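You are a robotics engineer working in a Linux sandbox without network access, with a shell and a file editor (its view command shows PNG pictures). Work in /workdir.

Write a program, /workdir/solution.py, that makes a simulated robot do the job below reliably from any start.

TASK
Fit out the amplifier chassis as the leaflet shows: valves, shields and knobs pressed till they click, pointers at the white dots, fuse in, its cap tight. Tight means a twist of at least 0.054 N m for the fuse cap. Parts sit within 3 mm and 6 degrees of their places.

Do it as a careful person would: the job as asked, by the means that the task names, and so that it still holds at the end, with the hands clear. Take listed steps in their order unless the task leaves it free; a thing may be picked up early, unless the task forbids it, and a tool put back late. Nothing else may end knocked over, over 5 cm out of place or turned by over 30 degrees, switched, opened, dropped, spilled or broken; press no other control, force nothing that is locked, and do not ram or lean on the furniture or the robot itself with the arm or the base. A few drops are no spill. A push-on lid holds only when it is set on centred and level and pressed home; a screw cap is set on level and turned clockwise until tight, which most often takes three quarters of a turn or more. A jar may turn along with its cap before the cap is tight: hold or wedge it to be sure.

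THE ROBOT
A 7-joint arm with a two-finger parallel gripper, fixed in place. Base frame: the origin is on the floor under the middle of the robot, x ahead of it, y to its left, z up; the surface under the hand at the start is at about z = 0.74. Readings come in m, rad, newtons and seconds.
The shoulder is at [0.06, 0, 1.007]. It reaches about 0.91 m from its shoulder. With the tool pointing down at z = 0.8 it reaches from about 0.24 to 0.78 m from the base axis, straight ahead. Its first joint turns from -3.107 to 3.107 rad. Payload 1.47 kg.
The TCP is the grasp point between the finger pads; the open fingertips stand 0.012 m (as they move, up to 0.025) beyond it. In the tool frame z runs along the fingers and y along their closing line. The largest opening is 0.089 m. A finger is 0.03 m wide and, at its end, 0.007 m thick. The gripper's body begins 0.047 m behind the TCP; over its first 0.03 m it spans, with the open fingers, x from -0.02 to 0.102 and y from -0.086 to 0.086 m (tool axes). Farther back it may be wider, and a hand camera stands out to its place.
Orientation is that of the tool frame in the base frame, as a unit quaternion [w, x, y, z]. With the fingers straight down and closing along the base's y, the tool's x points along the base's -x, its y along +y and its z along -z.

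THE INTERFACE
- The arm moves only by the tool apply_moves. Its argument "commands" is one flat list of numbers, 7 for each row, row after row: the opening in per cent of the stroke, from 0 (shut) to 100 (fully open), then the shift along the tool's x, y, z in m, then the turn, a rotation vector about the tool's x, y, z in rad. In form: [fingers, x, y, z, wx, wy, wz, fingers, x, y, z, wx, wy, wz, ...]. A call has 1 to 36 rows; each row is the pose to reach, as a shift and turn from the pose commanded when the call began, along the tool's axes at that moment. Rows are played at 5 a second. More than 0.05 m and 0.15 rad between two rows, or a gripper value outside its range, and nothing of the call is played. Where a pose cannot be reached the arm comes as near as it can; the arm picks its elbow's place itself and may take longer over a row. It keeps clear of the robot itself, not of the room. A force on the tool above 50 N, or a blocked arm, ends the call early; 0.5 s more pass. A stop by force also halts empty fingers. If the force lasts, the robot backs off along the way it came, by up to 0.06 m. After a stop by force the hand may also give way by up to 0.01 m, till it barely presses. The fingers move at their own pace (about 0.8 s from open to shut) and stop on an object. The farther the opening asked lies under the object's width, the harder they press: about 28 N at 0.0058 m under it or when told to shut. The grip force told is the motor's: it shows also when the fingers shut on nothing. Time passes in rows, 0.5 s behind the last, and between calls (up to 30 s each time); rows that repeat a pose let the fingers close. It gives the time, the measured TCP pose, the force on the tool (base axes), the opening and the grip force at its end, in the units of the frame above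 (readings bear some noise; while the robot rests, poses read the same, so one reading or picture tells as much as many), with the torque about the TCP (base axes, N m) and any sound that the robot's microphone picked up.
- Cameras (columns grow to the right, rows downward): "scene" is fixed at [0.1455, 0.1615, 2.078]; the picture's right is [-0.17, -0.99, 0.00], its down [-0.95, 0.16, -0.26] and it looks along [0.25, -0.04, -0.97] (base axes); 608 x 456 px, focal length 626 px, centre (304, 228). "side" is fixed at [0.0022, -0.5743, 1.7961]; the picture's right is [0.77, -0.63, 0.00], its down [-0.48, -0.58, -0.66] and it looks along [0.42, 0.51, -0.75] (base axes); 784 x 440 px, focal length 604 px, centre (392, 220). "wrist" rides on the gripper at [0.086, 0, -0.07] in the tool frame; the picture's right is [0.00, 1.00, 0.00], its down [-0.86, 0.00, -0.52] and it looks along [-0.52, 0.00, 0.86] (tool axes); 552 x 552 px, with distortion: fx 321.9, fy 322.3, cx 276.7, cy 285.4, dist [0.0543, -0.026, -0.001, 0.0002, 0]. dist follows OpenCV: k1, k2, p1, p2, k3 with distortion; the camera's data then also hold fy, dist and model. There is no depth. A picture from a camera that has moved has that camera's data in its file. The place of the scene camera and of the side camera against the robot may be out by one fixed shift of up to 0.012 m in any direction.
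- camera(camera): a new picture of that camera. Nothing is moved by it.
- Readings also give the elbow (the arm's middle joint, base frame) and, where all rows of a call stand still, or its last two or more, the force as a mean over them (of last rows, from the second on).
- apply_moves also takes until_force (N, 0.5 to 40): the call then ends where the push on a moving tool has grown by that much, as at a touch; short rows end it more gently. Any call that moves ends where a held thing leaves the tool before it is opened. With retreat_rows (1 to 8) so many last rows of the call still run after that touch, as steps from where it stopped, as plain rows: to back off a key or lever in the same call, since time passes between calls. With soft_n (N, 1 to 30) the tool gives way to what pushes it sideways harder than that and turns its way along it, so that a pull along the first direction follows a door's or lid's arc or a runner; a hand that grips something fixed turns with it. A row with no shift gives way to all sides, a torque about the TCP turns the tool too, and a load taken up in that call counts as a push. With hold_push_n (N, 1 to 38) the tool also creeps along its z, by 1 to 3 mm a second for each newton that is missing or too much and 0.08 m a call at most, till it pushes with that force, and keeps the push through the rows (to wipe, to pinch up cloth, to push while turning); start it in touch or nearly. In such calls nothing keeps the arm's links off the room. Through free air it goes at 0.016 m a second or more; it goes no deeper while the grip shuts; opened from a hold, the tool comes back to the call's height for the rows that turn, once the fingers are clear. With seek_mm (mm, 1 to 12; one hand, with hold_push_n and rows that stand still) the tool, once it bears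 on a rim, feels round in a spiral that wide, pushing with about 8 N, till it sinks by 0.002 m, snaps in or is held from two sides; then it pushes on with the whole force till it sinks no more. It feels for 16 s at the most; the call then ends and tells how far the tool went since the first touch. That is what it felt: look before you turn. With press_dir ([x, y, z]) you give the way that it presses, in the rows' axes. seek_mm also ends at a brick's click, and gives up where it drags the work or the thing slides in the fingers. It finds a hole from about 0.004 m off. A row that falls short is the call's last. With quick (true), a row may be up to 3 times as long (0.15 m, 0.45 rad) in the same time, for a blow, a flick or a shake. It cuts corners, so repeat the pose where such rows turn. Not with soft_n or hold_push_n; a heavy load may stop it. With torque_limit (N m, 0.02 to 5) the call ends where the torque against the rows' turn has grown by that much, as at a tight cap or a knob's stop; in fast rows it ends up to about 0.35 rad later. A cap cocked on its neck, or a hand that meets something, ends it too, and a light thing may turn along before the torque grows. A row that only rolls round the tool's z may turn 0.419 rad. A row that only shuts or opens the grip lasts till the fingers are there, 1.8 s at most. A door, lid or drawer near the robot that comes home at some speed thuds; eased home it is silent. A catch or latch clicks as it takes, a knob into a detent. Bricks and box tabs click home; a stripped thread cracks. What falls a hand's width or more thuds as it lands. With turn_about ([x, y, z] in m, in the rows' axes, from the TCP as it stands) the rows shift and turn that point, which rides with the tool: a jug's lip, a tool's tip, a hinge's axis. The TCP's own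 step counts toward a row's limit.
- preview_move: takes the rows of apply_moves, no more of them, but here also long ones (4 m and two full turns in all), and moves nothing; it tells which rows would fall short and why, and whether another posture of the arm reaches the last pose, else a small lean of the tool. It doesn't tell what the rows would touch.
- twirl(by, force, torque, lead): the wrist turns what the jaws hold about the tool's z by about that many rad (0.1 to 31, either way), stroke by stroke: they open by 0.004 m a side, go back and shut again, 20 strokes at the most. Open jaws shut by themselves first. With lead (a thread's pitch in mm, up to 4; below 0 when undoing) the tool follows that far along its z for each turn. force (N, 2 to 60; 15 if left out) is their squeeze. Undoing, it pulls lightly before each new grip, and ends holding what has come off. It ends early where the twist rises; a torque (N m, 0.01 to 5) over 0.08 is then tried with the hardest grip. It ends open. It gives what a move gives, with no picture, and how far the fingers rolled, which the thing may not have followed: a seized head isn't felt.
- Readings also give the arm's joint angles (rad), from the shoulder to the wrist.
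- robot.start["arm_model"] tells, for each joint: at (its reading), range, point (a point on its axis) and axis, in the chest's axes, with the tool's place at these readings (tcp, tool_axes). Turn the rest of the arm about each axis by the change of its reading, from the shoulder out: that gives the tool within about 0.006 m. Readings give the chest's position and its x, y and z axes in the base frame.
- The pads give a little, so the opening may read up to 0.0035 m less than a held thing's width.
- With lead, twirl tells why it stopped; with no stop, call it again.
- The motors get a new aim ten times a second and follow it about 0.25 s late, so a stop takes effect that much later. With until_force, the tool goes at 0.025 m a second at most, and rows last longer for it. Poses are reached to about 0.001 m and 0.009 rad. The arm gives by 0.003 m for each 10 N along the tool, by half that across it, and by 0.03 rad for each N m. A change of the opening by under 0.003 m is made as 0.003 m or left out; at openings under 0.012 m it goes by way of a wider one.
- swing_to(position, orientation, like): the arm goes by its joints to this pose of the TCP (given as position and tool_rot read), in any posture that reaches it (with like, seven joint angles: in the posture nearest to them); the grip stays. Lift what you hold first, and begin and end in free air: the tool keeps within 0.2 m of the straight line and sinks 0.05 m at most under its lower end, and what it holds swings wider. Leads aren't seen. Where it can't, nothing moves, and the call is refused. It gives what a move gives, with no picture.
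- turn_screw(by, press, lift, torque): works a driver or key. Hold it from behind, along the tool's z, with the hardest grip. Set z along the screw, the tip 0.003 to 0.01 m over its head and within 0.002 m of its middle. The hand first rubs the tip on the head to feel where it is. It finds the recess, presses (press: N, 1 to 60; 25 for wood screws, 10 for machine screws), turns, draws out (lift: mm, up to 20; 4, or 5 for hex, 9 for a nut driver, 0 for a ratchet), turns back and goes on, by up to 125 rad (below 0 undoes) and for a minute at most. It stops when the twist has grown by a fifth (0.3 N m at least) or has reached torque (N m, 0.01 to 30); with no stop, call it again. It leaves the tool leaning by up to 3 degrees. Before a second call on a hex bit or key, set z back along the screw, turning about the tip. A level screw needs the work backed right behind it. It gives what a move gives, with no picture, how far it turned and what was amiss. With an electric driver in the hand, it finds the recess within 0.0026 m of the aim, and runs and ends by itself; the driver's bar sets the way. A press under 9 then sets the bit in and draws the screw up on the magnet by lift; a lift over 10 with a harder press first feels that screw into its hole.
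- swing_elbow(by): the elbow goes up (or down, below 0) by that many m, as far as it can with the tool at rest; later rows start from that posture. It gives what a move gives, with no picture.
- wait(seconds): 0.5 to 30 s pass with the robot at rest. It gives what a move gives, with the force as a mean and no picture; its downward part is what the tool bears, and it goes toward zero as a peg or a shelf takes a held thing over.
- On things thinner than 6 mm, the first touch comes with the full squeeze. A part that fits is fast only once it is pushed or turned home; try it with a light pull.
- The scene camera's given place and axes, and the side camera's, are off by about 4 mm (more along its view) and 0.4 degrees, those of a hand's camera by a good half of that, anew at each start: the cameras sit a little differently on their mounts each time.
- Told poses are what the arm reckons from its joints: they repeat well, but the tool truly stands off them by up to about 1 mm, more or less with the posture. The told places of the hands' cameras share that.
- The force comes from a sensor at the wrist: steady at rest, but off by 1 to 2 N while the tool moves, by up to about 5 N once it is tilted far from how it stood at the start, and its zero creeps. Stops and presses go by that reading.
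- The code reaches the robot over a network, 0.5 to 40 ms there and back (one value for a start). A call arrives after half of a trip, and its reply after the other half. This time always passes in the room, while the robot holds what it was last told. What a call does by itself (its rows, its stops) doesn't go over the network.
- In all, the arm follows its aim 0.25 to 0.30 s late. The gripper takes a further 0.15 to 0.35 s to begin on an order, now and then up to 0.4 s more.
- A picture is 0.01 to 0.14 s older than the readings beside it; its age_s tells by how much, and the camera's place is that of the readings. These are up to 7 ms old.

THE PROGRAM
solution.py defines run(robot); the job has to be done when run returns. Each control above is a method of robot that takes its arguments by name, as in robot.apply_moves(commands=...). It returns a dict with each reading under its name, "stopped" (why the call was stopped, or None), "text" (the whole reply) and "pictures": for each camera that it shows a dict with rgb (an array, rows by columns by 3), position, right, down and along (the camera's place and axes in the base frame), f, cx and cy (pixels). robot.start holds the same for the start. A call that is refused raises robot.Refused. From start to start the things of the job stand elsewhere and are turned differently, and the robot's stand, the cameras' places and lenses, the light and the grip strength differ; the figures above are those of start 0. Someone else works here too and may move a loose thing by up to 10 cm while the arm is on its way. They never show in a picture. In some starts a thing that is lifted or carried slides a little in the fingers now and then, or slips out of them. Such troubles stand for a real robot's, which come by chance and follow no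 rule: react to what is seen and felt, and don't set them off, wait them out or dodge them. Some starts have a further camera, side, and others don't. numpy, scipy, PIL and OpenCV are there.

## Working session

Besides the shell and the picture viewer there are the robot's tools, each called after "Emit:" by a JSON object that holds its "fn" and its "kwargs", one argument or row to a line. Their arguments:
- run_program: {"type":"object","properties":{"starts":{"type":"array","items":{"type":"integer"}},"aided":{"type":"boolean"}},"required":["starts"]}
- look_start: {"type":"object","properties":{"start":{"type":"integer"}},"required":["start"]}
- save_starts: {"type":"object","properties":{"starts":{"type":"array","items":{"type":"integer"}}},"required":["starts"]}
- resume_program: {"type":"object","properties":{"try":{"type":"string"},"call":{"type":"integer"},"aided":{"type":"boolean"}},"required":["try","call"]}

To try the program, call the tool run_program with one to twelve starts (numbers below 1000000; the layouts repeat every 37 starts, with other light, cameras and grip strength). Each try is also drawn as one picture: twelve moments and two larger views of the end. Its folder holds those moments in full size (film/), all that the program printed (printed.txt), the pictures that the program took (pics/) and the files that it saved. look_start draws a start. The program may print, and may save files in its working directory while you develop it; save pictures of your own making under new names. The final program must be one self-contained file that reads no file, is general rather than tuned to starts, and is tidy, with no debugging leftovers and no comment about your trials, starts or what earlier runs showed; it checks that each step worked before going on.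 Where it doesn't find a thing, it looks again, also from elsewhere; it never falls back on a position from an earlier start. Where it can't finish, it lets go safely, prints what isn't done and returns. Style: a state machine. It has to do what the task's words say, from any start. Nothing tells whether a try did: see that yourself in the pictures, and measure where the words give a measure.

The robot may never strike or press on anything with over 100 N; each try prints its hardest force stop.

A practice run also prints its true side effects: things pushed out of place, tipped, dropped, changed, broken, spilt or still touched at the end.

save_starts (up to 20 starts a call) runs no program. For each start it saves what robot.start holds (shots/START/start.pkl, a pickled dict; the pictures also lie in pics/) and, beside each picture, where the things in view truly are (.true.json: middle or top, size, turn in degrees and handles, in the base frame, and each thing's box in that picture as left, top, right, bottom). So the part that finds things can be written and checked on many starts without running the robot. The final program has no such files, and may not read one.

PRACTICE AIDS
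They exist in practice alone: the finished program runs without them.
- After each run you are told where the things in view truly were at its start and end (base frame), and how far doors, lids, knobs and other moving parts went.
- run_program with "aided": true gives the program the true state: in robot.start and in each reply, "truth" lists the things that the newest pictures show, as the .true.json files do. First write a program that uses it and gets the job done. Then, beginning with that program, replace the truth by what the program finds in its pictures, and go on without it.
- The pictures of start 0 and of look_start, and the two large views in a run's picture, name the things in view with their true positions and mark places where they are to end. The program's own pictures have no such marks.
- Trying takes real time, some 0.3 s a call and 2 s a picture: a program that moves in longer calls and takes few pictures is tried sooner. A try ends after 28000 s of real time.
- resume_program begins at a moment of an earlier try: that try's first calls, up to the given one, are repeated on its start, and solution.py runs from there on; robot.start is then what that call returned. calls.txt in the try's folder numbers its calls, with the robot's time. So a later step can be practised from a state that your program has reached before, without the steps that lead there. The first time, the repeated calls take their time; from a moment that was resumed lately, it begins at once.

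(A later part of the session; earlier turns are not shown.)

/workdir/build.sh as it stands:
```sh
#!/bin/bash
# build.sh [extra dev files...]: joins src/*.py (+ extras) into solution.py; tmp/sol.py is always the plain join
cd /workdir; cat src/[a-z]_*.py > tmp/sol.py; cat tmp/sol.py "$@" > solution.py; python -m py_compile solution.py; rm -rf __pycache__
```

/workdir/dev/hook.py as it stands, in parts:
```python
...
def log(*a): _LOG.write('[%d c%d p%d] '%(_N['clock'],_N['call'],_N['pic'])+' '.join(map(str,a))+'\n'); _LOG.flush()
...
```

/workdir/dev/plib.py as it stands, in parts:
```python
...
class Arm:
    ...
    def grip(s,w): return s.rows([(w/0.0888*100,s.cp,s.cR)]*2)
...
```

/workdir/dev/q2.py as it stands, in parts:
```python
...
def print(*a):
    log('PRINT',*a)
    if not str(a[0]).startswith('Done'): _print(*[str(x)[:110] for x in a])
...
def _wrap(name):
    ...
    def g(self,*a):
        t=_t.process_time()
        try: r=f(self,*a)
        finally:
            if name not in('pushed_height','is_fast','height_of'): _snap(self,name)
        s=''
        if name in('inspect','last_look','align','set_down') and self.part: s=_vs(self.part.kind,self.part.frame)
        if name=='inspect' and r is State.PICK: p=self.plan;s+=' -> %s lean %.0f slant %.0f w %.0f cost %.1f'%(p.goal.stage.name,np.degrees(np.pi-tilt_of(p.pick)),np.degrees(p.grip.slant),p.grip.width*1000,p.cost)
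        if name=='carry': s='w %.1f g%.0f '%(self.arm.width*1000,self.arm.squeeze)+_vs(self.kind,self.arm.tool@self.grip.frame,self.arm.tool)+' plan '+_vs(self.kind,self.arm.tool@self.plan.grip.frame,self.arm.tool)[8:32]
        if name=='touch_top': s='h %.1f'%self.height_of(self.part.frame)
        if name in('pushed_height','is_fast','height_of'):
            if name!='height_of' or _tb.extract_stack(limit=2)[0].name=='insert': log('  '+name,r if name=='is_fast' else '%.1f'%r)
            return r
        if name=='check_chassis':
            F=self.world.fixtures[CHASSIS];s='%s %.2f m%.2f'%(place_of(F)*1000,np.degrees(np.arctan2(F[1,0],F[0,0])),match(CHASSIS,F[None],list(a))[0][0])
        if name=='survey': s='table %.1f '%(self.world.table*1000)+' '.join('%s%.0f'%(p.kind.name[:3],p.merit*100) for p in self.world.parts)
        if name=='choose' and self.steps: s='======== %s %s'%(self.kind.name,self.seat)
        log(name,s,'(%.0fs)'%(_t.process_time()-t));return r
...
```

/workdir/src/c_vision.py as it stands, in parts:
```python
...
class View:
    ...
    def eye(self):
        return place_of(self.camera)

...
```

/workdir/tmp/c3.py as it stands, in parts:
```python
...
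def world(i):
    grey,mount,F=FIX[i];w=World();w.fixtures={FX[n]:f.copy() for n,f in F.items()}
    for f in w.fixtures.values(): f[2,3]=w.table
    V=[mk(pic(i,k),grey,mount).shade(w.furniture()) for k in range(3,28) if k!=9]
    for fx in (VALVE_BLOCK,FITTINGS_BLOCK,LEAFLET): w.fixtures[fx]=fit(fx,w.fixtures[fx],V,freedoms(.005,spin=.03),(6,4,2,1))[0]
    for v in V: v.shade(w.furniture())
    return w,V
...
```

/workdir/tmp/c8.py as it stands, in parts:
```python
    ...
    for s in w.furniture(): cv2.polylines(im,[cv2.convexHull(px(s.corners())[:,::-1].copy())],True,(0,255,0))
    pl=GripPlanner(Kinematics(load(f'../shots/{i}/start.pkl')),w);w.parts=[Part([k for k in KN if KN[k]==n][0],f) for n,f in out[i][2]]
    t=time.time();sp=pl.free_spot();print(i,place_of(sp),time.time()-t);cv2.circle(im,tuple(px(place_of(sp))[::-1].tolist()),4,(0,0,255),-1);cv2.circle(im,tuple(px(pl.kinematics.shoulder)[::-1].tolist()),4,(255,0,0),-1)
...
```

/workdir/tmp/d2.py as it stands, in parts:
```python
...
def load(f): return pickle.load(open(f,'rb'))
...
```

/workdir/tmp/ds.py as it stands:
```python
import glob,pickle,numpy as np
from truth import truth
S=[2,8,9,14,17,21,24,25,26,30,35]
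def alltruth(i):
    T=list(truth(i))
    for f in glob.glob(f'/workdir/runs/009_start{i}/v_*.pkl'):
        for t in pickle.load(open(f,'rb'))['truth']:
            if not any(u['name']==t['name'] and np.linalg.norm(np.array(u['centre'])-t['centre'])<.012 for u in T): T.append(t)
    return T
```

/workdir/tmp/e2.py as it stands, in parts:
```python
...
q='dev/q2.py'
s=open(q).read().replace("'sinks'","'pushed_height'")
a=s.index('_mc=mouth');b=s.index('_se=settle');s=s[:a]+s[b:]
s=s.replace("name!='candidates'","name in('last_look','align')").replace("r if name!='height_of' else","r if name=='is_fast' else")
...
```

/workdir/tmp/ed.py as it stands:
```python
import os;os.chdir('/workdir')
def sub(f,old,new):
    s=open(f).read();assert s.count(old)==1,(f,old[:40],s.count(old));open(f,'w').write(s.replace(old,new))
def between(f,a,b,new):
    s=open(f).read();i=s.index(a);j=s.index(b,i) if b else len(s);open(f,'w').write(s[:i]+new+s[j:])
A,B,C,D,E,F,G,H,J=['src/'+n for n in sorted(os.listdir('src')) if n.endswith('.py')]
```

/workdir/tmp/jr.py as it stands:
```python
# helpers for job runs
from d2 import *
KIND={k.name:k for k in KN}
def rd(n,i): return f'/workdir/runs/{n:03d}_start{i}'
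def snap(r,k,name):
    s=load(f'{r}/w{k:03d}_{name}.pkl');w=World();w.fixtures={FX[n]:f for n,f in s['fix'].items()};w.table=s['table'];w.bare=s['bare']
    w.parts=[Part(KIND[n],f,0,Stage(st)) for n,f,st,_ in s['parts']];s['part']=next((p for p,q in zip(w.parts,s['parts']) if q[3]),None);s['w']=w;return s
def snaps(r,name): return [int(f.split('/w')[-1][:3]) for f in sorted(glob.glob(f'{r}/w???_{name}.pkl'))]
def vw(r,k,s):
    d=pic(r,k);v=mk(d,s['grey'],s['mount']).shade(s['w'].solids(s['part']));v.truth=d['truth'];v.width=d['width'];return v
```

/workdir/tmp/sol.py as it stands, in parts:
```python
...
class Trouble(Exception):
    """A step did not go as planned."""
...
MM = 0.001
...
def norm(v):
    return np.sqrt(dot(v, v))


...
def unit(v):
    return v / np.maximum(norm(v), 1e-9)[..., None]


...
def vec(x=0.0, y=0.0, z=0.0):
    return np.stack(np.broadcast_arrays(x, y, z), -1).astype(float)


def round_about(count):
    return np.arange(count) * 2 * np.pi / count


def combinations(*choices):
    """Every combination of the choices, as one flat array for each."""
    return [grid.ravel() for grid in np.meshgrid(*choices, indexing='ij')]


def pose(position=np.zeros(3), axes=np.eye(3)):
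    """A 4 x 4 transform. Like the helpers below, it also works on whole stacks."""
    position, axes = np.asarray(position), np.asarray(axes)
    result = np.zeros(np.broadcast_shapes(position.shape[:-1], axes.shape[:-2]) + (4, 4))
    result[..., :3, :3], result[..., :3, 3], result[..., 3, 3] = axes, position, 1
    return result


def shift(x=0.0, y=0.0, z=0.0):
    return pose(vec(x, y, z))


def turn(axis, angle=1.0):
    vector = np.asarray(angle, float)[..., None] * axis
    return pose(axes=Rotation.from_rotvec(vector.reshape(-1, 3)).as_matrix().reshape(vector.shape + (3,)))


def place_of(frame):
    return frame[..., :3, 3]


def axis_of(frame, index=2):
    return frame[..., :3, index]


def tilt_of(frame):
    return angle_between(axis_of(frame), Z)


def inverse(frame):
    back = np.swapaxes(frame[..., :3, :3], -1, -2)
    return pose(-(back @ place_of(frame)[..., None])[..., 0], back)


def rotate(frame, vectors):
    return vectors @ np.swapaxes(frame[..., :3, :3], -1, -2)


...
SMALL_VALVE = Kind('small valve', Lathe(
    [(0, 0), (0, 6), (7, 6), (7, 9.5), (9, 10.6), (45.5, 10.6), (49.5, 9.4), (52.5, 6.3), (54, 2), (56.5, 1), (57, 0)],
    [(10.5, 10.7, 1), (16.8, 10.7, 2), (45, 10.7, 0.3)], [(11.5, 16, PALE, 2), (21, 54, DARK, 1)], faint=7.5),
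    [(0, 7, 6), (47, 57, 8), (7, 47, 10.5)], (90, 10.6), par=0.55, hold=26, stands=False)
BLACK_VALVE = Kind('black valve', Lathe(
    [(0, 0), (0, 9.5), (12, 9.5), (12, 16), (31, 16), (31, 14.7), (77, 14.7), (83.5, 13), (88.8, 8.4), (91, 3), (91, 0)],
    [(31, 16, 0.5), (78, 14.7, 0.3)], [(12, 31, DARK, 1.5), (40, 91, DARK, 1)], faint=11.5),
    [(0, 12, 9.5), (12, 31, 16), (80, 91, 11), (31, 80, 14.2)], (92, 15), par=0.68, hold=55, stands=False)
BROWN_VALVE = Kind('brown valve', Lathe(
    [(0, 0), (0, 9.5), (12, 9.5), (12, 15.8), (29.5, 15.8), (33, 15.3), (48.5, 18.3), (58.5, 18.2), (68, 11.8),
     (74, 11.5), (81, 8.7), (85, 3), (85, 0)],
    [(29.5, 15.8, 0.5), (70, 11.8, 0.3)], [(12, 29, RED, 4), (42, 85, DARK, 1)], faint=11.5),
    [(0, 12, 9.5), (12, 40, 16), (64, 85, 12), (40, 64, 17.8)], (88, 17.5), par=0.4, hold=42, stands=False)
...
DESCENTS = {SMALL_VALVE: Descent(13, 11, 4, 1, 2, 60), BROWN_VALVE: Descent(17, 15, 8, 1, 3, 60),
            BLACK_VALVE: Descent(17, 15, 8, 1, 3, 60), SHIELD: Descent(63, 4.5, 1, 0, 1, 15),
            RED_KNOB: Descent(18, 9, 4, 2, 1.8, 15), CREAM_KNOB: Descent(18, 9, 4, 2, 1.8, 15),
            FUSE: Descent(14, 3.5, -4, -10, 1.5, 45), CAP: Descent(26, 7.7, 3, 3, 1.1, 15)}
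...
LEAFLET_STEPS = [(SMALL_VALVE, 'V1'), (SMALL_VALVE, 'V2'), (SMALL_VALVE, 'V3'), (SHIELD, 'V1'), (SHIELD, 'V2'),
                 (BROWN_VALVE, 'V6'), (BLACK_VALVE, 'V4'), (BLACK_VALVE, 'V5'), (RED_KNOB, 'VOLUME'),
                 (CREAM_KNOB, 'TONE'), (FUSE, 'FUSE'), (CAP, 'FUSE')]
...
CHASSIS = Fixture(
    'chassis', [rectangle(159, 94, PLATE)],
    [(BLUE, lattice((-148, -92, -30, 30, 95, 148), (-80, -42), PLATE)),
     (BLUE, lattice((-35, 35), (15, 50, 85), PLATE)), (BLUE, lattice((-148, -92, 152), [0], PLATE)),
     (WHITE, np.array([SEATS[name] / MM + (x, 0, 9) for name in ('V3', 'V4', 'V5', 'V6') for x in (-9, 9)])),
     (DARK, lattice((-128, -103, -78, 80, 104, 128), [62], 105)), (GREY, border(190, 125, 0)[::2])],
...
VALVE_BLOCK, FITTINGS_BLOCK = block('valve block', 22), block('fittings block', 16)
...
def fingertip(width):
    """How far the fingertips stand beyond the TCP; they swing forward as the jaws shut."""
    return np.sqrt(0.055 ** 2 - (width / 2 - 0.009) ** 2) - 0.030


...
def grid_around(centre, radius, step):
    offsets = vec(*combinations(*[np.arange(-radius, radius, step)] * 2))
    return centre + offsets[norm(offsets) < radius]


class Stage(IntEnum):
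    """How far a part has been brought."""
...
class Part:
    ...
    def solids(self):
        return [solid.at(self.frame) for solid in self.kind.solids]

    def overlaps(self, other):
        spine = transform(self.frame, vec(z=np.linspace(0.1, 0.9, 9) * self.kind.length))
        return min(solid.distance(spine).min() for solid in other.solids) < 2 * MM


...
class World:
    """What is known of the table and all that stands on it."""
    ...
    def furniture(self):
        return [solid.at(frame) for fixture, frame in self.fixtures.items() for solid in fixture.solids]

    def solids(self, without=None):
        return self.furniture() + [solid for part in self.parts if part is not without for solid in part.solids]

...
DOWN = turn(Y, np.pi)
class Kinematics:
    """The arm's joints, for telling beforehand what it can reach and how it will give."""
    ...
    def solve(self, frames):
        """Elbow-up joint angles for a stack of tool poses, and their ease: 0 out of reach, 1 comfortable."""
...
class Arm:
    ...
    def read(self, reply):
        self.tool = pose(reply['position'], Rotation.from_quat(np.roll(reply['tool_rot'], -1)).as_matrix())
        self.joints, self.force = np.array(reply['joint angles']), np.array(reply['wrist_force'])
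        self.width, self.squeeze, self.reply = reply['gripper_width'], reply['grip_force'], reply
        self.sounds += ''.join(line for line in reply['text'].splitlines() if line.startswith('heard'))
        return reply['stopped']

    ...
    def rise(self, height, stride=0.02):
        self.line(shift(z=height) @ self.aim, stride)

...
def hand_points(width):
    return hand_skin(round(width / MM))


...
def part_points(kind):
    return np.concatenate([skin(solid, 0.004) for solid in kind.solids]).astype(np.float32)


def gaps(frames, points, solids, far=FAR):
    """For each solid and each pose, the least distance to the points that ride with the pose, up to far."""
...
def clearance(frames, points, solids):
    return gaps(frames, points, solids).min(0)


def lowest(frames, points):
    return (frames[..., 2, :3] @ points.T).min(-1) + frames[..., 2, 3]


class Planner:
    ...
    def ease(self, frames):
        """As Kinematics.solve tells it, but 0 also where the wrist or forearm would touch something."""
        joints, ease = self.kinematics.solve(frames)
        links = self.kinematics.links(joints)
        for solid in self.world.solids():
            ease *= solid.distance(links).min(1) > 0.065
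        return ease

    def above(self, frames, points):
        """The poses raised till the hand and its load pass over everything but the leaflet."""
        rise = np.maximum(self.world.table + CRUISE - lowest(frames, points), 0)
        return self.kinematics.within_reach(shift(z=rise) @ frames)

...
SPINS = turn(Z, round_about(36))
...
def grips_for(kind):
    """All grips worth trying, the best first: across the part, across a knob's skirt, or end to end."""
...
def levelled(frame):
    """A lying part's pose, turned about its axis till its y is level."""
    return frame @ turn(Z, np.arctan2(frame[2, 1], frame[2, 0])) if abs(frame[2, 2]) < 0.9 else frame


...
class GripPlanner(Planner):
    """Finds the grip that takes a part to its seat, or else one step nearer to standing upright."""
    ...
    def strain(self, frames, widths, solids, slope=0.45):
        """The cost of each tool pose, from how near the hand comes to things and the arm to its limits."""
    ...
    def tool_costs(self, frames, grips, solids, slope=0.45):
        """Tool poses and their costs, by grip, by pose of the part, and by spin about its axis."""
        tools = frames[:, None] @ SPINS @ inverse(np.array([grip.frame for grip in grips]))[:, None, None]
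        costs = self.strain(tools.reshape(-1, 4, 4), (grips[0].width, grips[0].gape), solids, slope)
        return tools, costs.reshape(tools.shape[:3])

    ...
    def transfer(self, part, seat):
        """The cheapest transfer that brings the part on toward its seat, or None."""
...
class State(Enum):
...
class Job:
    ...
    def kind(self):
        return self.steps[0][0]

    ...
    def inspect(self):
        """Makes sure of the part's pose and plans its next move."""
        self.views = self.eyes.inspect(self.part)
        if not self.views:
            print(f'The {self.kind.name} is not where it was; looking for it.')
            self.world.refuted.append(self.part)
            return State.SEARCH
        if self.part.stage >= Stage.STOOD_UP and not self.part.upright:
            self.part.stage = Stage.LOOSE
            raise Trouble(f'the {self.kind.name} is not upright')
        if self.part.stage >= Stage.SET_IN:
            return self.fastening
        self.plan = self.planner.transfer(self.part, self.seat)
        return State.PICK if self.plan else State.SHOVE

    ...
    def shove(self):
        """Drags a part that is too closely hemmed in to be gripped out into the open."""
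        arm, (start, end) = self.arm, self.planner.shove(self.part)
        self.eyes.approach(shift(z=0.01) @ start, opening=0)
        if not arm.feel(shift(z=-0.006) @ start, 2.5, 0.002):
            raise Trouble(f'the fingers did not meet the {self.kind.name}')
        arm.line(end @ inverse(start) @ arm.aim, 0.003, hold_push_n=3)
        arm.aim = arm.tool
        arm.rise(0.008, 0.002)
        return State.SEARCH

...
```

View /workdir/tmp/a.png

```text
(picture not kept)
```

```bash
cd /workdir/tmp; cat > k11.py <<'E'
from jr import *
for i in (1,31,27):
    r=rd(15,i);k=snaps(r,'shove')[0];s=snap(r,k,'shove');p=s['part'];w=s['w']
    pl=GripPlanner(Kinematics(load(f'../shots/{i}/start.pkl')),w);S=w.solids(p)
    names=[f.name[:3]+str(j) for f in w.fixtures for j,_ in enumerate(f.solids)]+[q.kind.name[:3]+'P' for q in w.parts if q is not p for _ in q.solids]
    for wd in sorted({g.width for g in grips_for(p.kind)}):
        G=[g for g in grips_for(p.kind) if g.width==wd]
        T=(levelled(p.frame)@SPINS@inverse(np.array([g.frame for g in G]))[:,None]).reshape(-1,4,4);gi=np.repeat(np.arange(len(G)),36)
        P=hand_points(G[0].gape);ok=(T[:,2,2]<-.42)&(lowest(T,P)>w.table+.0005);T,gi=T[ok],gi[ok]
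        e=pl.ease(T);print(i,'w%.0f'%(wd*1000),len(T),'reach',(e>.1).sum(),'kin',(pl.kinematics.solve(T)[1]>.1).sum());T,gi=T[e>.1],gi[e>.1]
        if not len(T): continue
        R=np.hstack([gaps(b,P,S,.003) for b in np.array_split(T,len(T)//500+1)])
        for j in np.argsort(-R.min(0))[:3]: print('   lean %.0f slant %.0f'%(np.degrees(np.pi-tilt_of(T[j])),np.degrees(G[gi[j]].slant)),[(names[a],round(R[a,j]*1000,1)) for a in np.flatnonzero(R[:,j]<.002)],'above',pl.ease(pl.above(T[j:j+1],P)),pl.kinematics.solve(shift(z=0.07)@T[j:j+1])[1])
    for drop in ([BLACK_VALVE],[BROWN_VALVE],[BLACK_VALVE,BROWN_VALVE]):
        allp=w.parts;w.parts=[q for q in allp if not(q.kind in drop and q.upright)];t=pl.transfer(p,'V2');w.parts=allp
        print('  without',[k.name[:3] for k in drop],t and (t.goal.stage.name,round(t.cost,1),t.grip.width,np.degrees(np.pi-tilt_of(t.pick)).round()))
E
python k11.py 2>&1 | sed 's/np.float64//g'
```

```text
1 w21 502 reach 360 kin 392
   lean 20 slant 90 [('cha0', (-0.9)), ('cha1', (0.4)), ('val0', (-0.6))] above [0.54] [0.69]
   lean 20 slant 90 [('cha0', (-0.9)), ('cha1', (0.4)), ('val0', (-0.6))] above [0.54] [0.69]
   lean 20 slant 90 [('cha0', (-1.0)), ('cha1', (-0.6))] above [0.54] [0.5]
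1 w57 268 reach 194 kin 223
   lean 0 slant 90 [('cha0', (0.3)), ('cha1', (-1.1)), ('val0', (-1.2))] above [1.] [1.]
   lean 0 slant 90 [('cha0', (0.3)), ('cha1', (-1.1)), ('val0', (-1.3))] above [1.] [1.]
   lean 0 slant 90 [('cha0', (0.3)), ('cha1', (-1.1)), ('val0', (-1.3))] above [1.] [1.]
  without ['bla'] None
  without ['bro'] None
  without ['bla', 'bro'] None
31 w21 502 reach 357 kin 357
   lean 30 slant 120 [('cha0', (-5.5)), ('cha1', (-3.7)), ('val0', (-3.5)), ('broP', (-5.4)), ('broP', (0.6))] above [1.] [1.]
   lean 30 slant 120 [('cha0', (-5.5)), ('cha1', (-3.7)), ('val0', (-3.5)), ('broP', (-5.4)), ('broP', (0.6))] above [1.] [1.]
   lean 30 slant 120 [('cha0', (-5.3)), ('val0', (-6.1)), ('broP', (-5.7)), ('broP', (-0.7))] above [1.] [1.]
31 w57 268 reach 164 kin 193
   lean 10 slant 90 [('cha0', (-1.9)), ('cha1', (-1.0)), ('val0', (-1.7))] above [0.49] [0.44]
   lean 10 slant 90 [('cha0', (-1.9)), ('val0', (-1.7)), ('blaP', (0.1))] above [0.74] [1.]
   lean 10 slant 90 [('cha0', (-2.3)), ('val0', (-2.0)), ('blaP', (-0.5))] above [0.73] [1.]
  without ['bla'] None
  without ['bro'] None
  without ['bla', 'bro'] None
27 w21 502 reach 100 kin 159
   lean 10 slant 90 [('cha2', (-5.6)), ('val0', (-7.5)), ('blaP', (-1.6))] above [0.99] [0.92]
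   lean 10 slant 90 [('cha2', (-4.5)), ('val0', (-7.5)), ('blaP', (-3.8)), ('blaP', (1.3))] above [0.99] [0.83]
   lean 10 slant 90 [('val0', (-7.5)), ('blaP', (-1.6))] above [0.99] [0.92]
27 w57 268 reach 88 kin 95
   lean 10 slant 90 [('val0', (-1.7)), ('blaP', (-2.3)), ('blaP', (-2.1))] above [0.98] [0.12]
   lean 10 slant 90 [('val0', (-1.7)), ('blaP', (-2.3)), ('blaP', (-2.1))] above [0.29] [0.12]
   lean 10 slant 90 [('val0', (-2.0)), ('blaP', (-0.4)), ('blaP', (-2.7))] above [0.98] [0.09]
  without ['bla'] ('LAID_OUT', (15.6), (0.057), (20.0))
  without ['bro'] None
  without ['bla', 'bro'] ('LAID_OUT', (15.6), (0.057), (20.0))
```

```bash
cd /workdir/tmp; cat > e4.py <<'E'
from ed import *
between(G,"    def shove(self, part):",None,'''    def ways_out(self, part):
        """The straight, free moves over the ground that would bring a lying part to where it can be gripped."""
        solids, frame = self.world.solids(part), levelled(part.frame)
        around, lengths = round_about(48), np.array([0, 5, 10, 18, 28, 40, 55, 70, 85, 100, 120, 140, 160, 180, 200]) * MM
        moves = vec(np.cos(around), np.sin(around))[:, None] * lengths[:, None]
        rooms = gaps((pose(moves + Z * 2 * MM) @ frame).reshape(-1, 4, 4), part_points(part.kind), solids, MM)
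        free = (rooms > np.minimum(rooms[:, :1], 0) - 1.5 * MM).all(0).reshape(moves.shape[:2])
        ground = self.world.ground(part.middle + moves)
        free &= ground[..., 2] == ground[0, 0, 2]
        free &= (ground[..., 2] > self.world.table) | (cKDTree(self.world.bare).query(ground + 0.03 * unit(moves))[0] < 0.01)
        moves = moves[:, 1:][np.logical_and.accumulate(free[:, 1:], 1)]
        square = [grip for grip in grips_for(part.kind) if abs(grip.slant - tilt_of(frame)) < 0.22]
        families = [[grip for grip in square if grip.width == width] for width in {grip.width for grip in square}]
        moves = moves[np.argsort(norm(moves) + 2 * abs(moves @ axis_of(frame, 1)))]
        for batch in np.array_split(moves, len(moves) // 30 + 1) if len(moves) else ():
            costs = 30 * norm(batch) + np.min(
                [self.tool_costs(pose(batch) @ frame, grips[::len(grips) // 24 * 2 + 1], solids)[1].min((0, 2)) + grips[0].cost
                 for grips in families], 0)
            yield from batch[np.argsort(costs)][:(costs < 12).sum()]

    def shove(self, part):
        """Two poses between which shut fingertips on a hemmed-in part drag and roll it along a way out."""
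        solids, body, brim = self.world.solids(part), part.kind.solids[-1], 13 * MM
        frame = levelled(part.frame) @ body.frame @ turn(Y, np.pi / 2)
        spin, along, aside, yaw, side, lean = combinations(
            (-0.2, -0.1, 0, 0.1, 0.2), np.array([-0.5, 0, 0.5]) * body.half[2], np.arange(-12, 13, 4) * MM,
            (-0.3, 0, 0.3), (-np.pi / 2, np.pi / 2), (-0.4, -0.2, 0, 0.2, 0.4))
        faces = frame @ turn(X, spin) @ shift(along, aside, body.half[0])
        tools = faces @ turn(Z, yaw + side) @ DOWN @ turn(X, lean) @ shift(z=-fingertip(0))
        costs = self.strain(tools, [0], solids) + 8 * abs(spin) + 50 * abs(along) + 50 * abs(aside) + 2 * abs(yaw)
        best = np.argsort(costs)[:min(np.isfinite(costs).sum(), 200)]
        for move in self.ways_out(part) if len(best) and abs(part.frame[2, 2]) < 0.5 else ():
            roll = move @ axis_of(frame, 1) + 1e-9
            shares = np.minimum((np.sign(roll) * brim - aside[best]) / roll, 1)
            strokes = shares[:, None] * (move + roll * axis_of(faces[best], 1))
            ways = pose(np.linspace(0, strokes, int(norm(move) / 0.025) + 3)) @ tools[best]
            total = costs[best] + 2 / shares + self.strain(ways[1:].reshape(-1, 4, 4), [0], solids).reshape(-1, len(best)).max(0)
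            total[shares * norm(move) < 4.5 * MM] = np.inf
            if total.min() < np.inf:
                return ways[[0, -1], total.argmin()], pose(move * shares[total.argmin()]) @ part.frame
        raise Trouble(f'no way to get at the {part.kind.name}')


''')
E
python e4.py; cd ..; ./build.sh >/dev/null; cd tmp; cat > k12.py <<'E'
from jr import *
def solve(pl,p,seat,tag):
    w=pl.world;iB=inverse(w.fixtures[VALVE_BLOCK]);s=tag;t0=time.time()
    for n in range(7):
        t=pl.transfer(p,seat)
        if t: s+=' -> %s w%.0f c%.1f'%(t.goal.stage.name,t.grip.width*1000,t.cost);break
        try: (a,b),f=pl.shove(p)
        except Trouble: s+=' NONE';break
        s+=' shove%s l%.0f c%.0f'%((rotate(iB,place_of(f)-place_of(p.frame))[:2]*1000).round().astype(int),np.degrees(np.pi-tilt_of(a)),pl.strain(a[None],[0],w.solids(p))[0]);p.frame=f
    return s+' %.0fs'%(time.time()-t0)
if __name__=='__main__':
  for n,i in ((15,1),(15,31),(15,27),(14,20),(14,24)):
    r=rd(n,i);k=snaps(r,'shove')[0];s=snap(r,k,'shove');p=s['part'];w=s['w']
    for q in w.parts:
        if q.stage==5: q.stage=Stage.HOME
    print(levelled(p.frame)[2,:3],solve(GripPlanner(Kinematics(load(f'../shots/{i}/start.pkl')),w),p,'V2' if p.kind is SMALL_VALVE else 'V5',str(i)),flush=True)
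E
python k12.py
```

```text
[1. 0. 0.] 1 shove[ 6 17] l6 c1 -> LAID_OUT w57 c15.1 7s
[1. 0. 0.] 31 shove[  3 -43] l11 c2 shove[ -7 -96] l0 c1 -> LAID_OUT w57 c16.0 13s
[1. 0. 0.] 27 shove[27  6] l14 c2 -> LAID_OUT w57 c20.7 6s
[ 1.    0.   -0.03] 20 shove[ -1 -10] l2 c1 -> SET_IN w28 c12.6 6s
[ 1.    0.   -0.03] 24 shove[-2 -5] l2 c0 -> SET_IN w28 c11.8 4s
```

```bash
cd /workdir/tmp; cat > e5.py <<'E'
from ed import *
between(G,"        moves = moves[np.argsort(norm(moves) + 2","    def shove(",'''        moves, costs = moves[np.argsort(norm(moves) + 2 * abs(moves @ axis_of(frame, 1)))], np.zeros(0)
        while len(costs) < len(moves) and (costs < 4.5).sum() < 3:
            frames = pose(moves[len(costs):][:30]) @ frame
            costs = np.append(costs, np.min([self.tool_costs(frames, grips[::len(grips) // 24 * 2 + 1], solids)[1].min((0, 2))
                                             + grips[0].cost for grips in families], 0))
        return moves[np.argsort(costs + 30 * norm(moves[:len(costs)]))[:np.isfinite(costs).sum()]]

''')
sub(G,'''"""The straight, free moves over the ground that would bring a lying part to where it can be gripped."""''','''"""The straight, free moves that would bring a lying part to where it can be gripped, the best first."""''')
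sub(G,'''"""Two poses between which shut fingertips on a hemmed-in part drag and roll it along a way out."""''','''"""Two poses between which shut fingertips drag and roll a hemmed-in part along a way out, and its pose then."""''')
sub(G,"return ways[[0, -1], total.argmin()], pose(","return *ways[[0, -1], total.argmin()], pose(")
sub(J,"""        arm, (start, end) = self.arm, self.planner.shove(self.part)
""","""        arm, self.planner.failed = self.arm, []
        start, end, outcome = self.planner.shove(self.part)
""")
sub(J,"""        arm.aim = arm.tool
        arm.rise(0.008, 0.002)
""","""        arm.aim, self.part.frame = arm.tool, outcome
        arm.rise(0.008, 0.002)
""")
sub(J,"        return State.PICK if self.plan else State.SHOVE","        return State.PICK if self.plan and len(self.planner.failed) < 3 else State.SHOVE")
E
python e5.py; cd ..; ./build.sh >/dev/null; cd tmp; python k12.py; cat > k13.py <<'E'
from k12 import *
from ds import alltruth
rng=np.random.default_rng(1);K={v:k for k,v in KN.items()}
for i in range(int(sys.argv[1]),37,2):
    T=alltruth(i);w=World()
    for t in T:
        f=next((f for n,f in FX.items() if n in t['name']),None)
        if f: w.fixtures[f]=shift(*t['centre'][:2],.74)@turn(Z,np.radians(t['yaw']))
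    if len(w.fixtures)<4: print(i,'fixtures?',[f.name for f in w.fixtures]);continue
    g=grid_around(place_of(w.fixtures[CHASSIS]),.6,.01);w.bare=g[w.ground(g)[:,2]<.741]
    L=[]
    for t in T:
        if t['name'] in K:
            k=K[t['name']];p=Part(k,pose(np.array(t['centre']))@shift(z=-k.length/2));w.parts.append(p)
            if 60<t['tilt']<120: L.append((p,t))
    pl=GripPlanner(Kinematics(load(f'../shots/{i}/start.pkl')),w)
    def fr(p,t,h): return pose(np.array(t['centre']))@turn(Z,h)@turn(Y,np.radians(t['tilt']))@shift(z=-p.kind.length/2)
    H={}
    for p,t in L:
        hs=round_about(36);c=clearance(fr(p,t,hs),part_points(p.kind),w.furniture());H[p]=hs[c>min(-.0008,c.max()-.001)];p.frame=fr(p,t,rng.choice(H[p]))
    for kind,seat in LEAFLET_STEPS:
        P=[p for p in w.parts if p.kind is kind and p.stage<Stage.HOME]
        if not P: w.parts.append(Part(kind,np.eye(4)));p=w.parts[-1]
        else:
            p=max(P,key=lambda p:(p.upright,-norm(p.middle)))
            if p in H:
                t=dict(L)[p];f0=p.frame
                for h in rng.choice(H[p],min(3,len(H[p])),False):
                    p.frame=fr(p,t,h)
                    if any(q is not p and p.overlaps(q) for q in w.parts): continue
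                    s=solve(pl,p,seat,'%d %s h%.0f'%(i,kind.name[:5],np.degrees(h)))
                    if 'shove' in s or 'NONE' in s: print(s,flush=True)
            else:
                s=solve(pl,p,seat,'%d %s up'%(i,kind.name[:5]))
                if 'SET_IN' not in s: print(s,flush=True)
        p.frame=w.seat(seat,DESCENTS[kind].home);p.stage=Stage.HOME
E
(timeout 3000 python k13.py 0 > o0.txt 2>&1 & timeout 3000 python k13.py 1 > o1.txt 2>&1; wait); cat o0.txt o1.txt
```

```text
0 fixtures? ['chassis', 'fittings block', 'valve block']
4 fixtures? ['chassis', 'valve block']
6 fixtures? ['chassis', 'valve block']
10 fixtures? ['chassis', 'fittings block']
12 fixtures? ['chassis', 'valve block']
16 fixtures? ['chassis', 'valve block']
18 fixtures? ['chassis', 'fittings block']
20 fixtures? ['chassis', 'valve block']
22 fixtures? ['chassis', 'fittings block']
Traceback (most recent call last):
  File "/workdir/tmp/k13.py", line 31, in <module>
    s=solve(pl,p,seat,'%d %s h%.0f'%(i,kind.name[:5],np.degrees(h)))
  File "/workdir/tmp/k12.py", line 7, in solve
    try: (a,b),f=pl.shove(p)
         ^^^^^^^
ValueError: too many values to unpack (expected 2)
Traceback (most recent call last):
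  File "/workdir/tmp/k13.py", line 31, in <module>
    s=solve(pl,p,seat,'%d %s h%.0f'%(i,kind.name[:5],np.degrees(h)))
  File "/workdir/tmp/k12.py", line 7, in solve
    try: (a,b),f=pl.shove(p)
         ^^^^^^^
ValueError: too many values to unpack (expected 2)Traceback (most recent call last):
  File "/workdir/tmp/k12.py", line 16, in <module>
    print(levelled(p.frame)[2,:3],solve(GripPlanner(Kinematics(load(f'../shots/{i}/start.pkl')),w),p,'V2' if p.kind is SMALL_VALVE else 'V5',str(i)),flush=True)
                                  ~~~~~^^^^^^^^^^^^^^^^^^^^^^^^^^^^^^^^^^^^^^^^^^^^^^^^^^^^^^^^^^^^^^^^^^^^^^^^^^^^^^^^^^^^^^^^^^^^^^^^^^^^^^^^^^^^^
  File "/workdir/tmp/k12.py", line 7, in solve
    try: (a,b),f=pl.shove(p)
         ^^^^^^^
ValueError: too many values to unpack (expected 2)
```

```bash
cd /workdir/tmp; sed -i 's/(a,b),f=pl.shove/a,b,f=pl.shove/' k12.py; python k12.py 2>&1 | tail -5 | cut -c1-200; cd ..; ./build.sh dev/hook.py dev/q2.py; cat tmp/st.py
```

```text
[1. 0. 0.] 1 shove[23 66] l6 c1 -> LAID_OUT w21 c12.4 8s
[1. 0. 0.] 31 shove[  3 -43] l11 c2 shove[ -7 -96] l0 c1 -> LAID_OUT w57 c16.0 13s
[1. 0. 0.] 27 shove[4 5] l14 c2 shove[14 10] l14 c2 -> LAID_OUT w21 c20.4 14s
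[ 1.    0.   -0.03] 20 shove[ -1 -10] l2 c1 -> SET_IN w28 c12.6 5s
[ 1.    0.   -0.03] 24 shove[-1 -5] l2 c0 -> SET_IN w28 c11.8 4s
# compact statistics of a run: st.py RUN
import re,glob,sys
for d in sorted(glob.glob(f'/workdir/runs/{sys.argv[1]}_start*'),key=lambda d:int(d.split('start')[1])):
    if sys.argv[2:] and d.split('start')[1] not in sys.argv[2:]: continue
    L=open(d+'/log.txt').read().split('\n');M={}
    for l in open(d+'/moves.txt'):
        m=re.match(r'c(\d+) t\S+ p\[(.*?)\] f\[(.*?)\]',l);M[int(m[1])]=(float(m[2].split()[2]),float(m[3].split()[2]))
    s=d.split('start')[1]+':';g=''
    for l in L:
        c=re.match(r'\[\d+ c(\d+)',l);c=c and int(c[1])
        if 'survey table' in l: s+=' T'+l.split()[5]
        if '====' in l: s+=' |'+l.split('== ')[1][:2]
        if 'settle n2' in l: s+=' m'+l.split()[5][:4].replace('0.','.')
        if 'carry w' in l: g=l.split()[6]
        if 'height_of' in l and s.split('|')[-1].count(' h')<4: s+=' h'+l.split()[4]
        if 'sinks' in l and c-2 in M and s.split('|')[-1].count(' h')<4: s+=' s%.1f'%(M[c-2][0]-M[c-1][0])
        if 'touch_top' in l: s+=' t'+l.split()[5]
    print(s[:620],g)
```

```bash
cd /workdir/tmp; cat > e6.py <<'E'
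from ed import *
sub(G,"        moves, costs = moves[np.argsort(norm(moves) + 2 * abs(moves @ axis_of(frame, 1)))], np.zeros(0)\n","""        efforts = 30 * norm(moves) + 100 * abs(moves @ axis_of(frame, 1))
        moves, efforts, costs = moves[np.argsort(efforts)], np.sort(efforts), np.zeros(0)
""")
sub(G,"costs + 30 * norm(moves[:len(costs)])","costs + efforts[:len(costs)]")
E
python e6.py; cat > st.py <<'E'
# compact statistics of a run: st.py RUN
import re,glob,sys
for d in sorted(glob.glob(f'/workdir/runs/{sys.argv[1]}_start*'),key=lambda d:int(d.split('start')[1])):
    if sys.argv[2:] and d.split('start')[1] not in sys.argv[2:]: continue
    L=open(d+'/log.txt').read().split('\n');s=d.split('start')[1]+':';g=''
    for l in L:
        w=l.split()
        if 'survey table' in l: s+=' T'+w[5]+w[2][:-1]
        if '====' in l: s+=' |'+l.split('== ')[1][:2]
        if ' seen n' in l and (float(w[5])<.75 or w[4]!='n2'): s+=' m'+w[5].replace('0.','.')+w[4]*(w[4]!='n2')
        if 'carry w' in l: g=w[6]
        if '] shove' in l: s+=' SHOVE'
        if 'PRINT' in l and 'Done' not in l: s+=' !'+w[2][:-1]
        if 'height_of' in l and s.split('|')[-1].count(' h')<4: s+=' h'+w[4]
        if 'pushed_h' in l and s.split('|')[-1].count(' h')<4: s+='>'+w[4]
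        if 'touch_top' in l: s+=' t'+w[5]
    print(s[:620],g)
E
cd ..; ./build.sh dev/hook.py dev/q2.py
```

```text
(no output)
```

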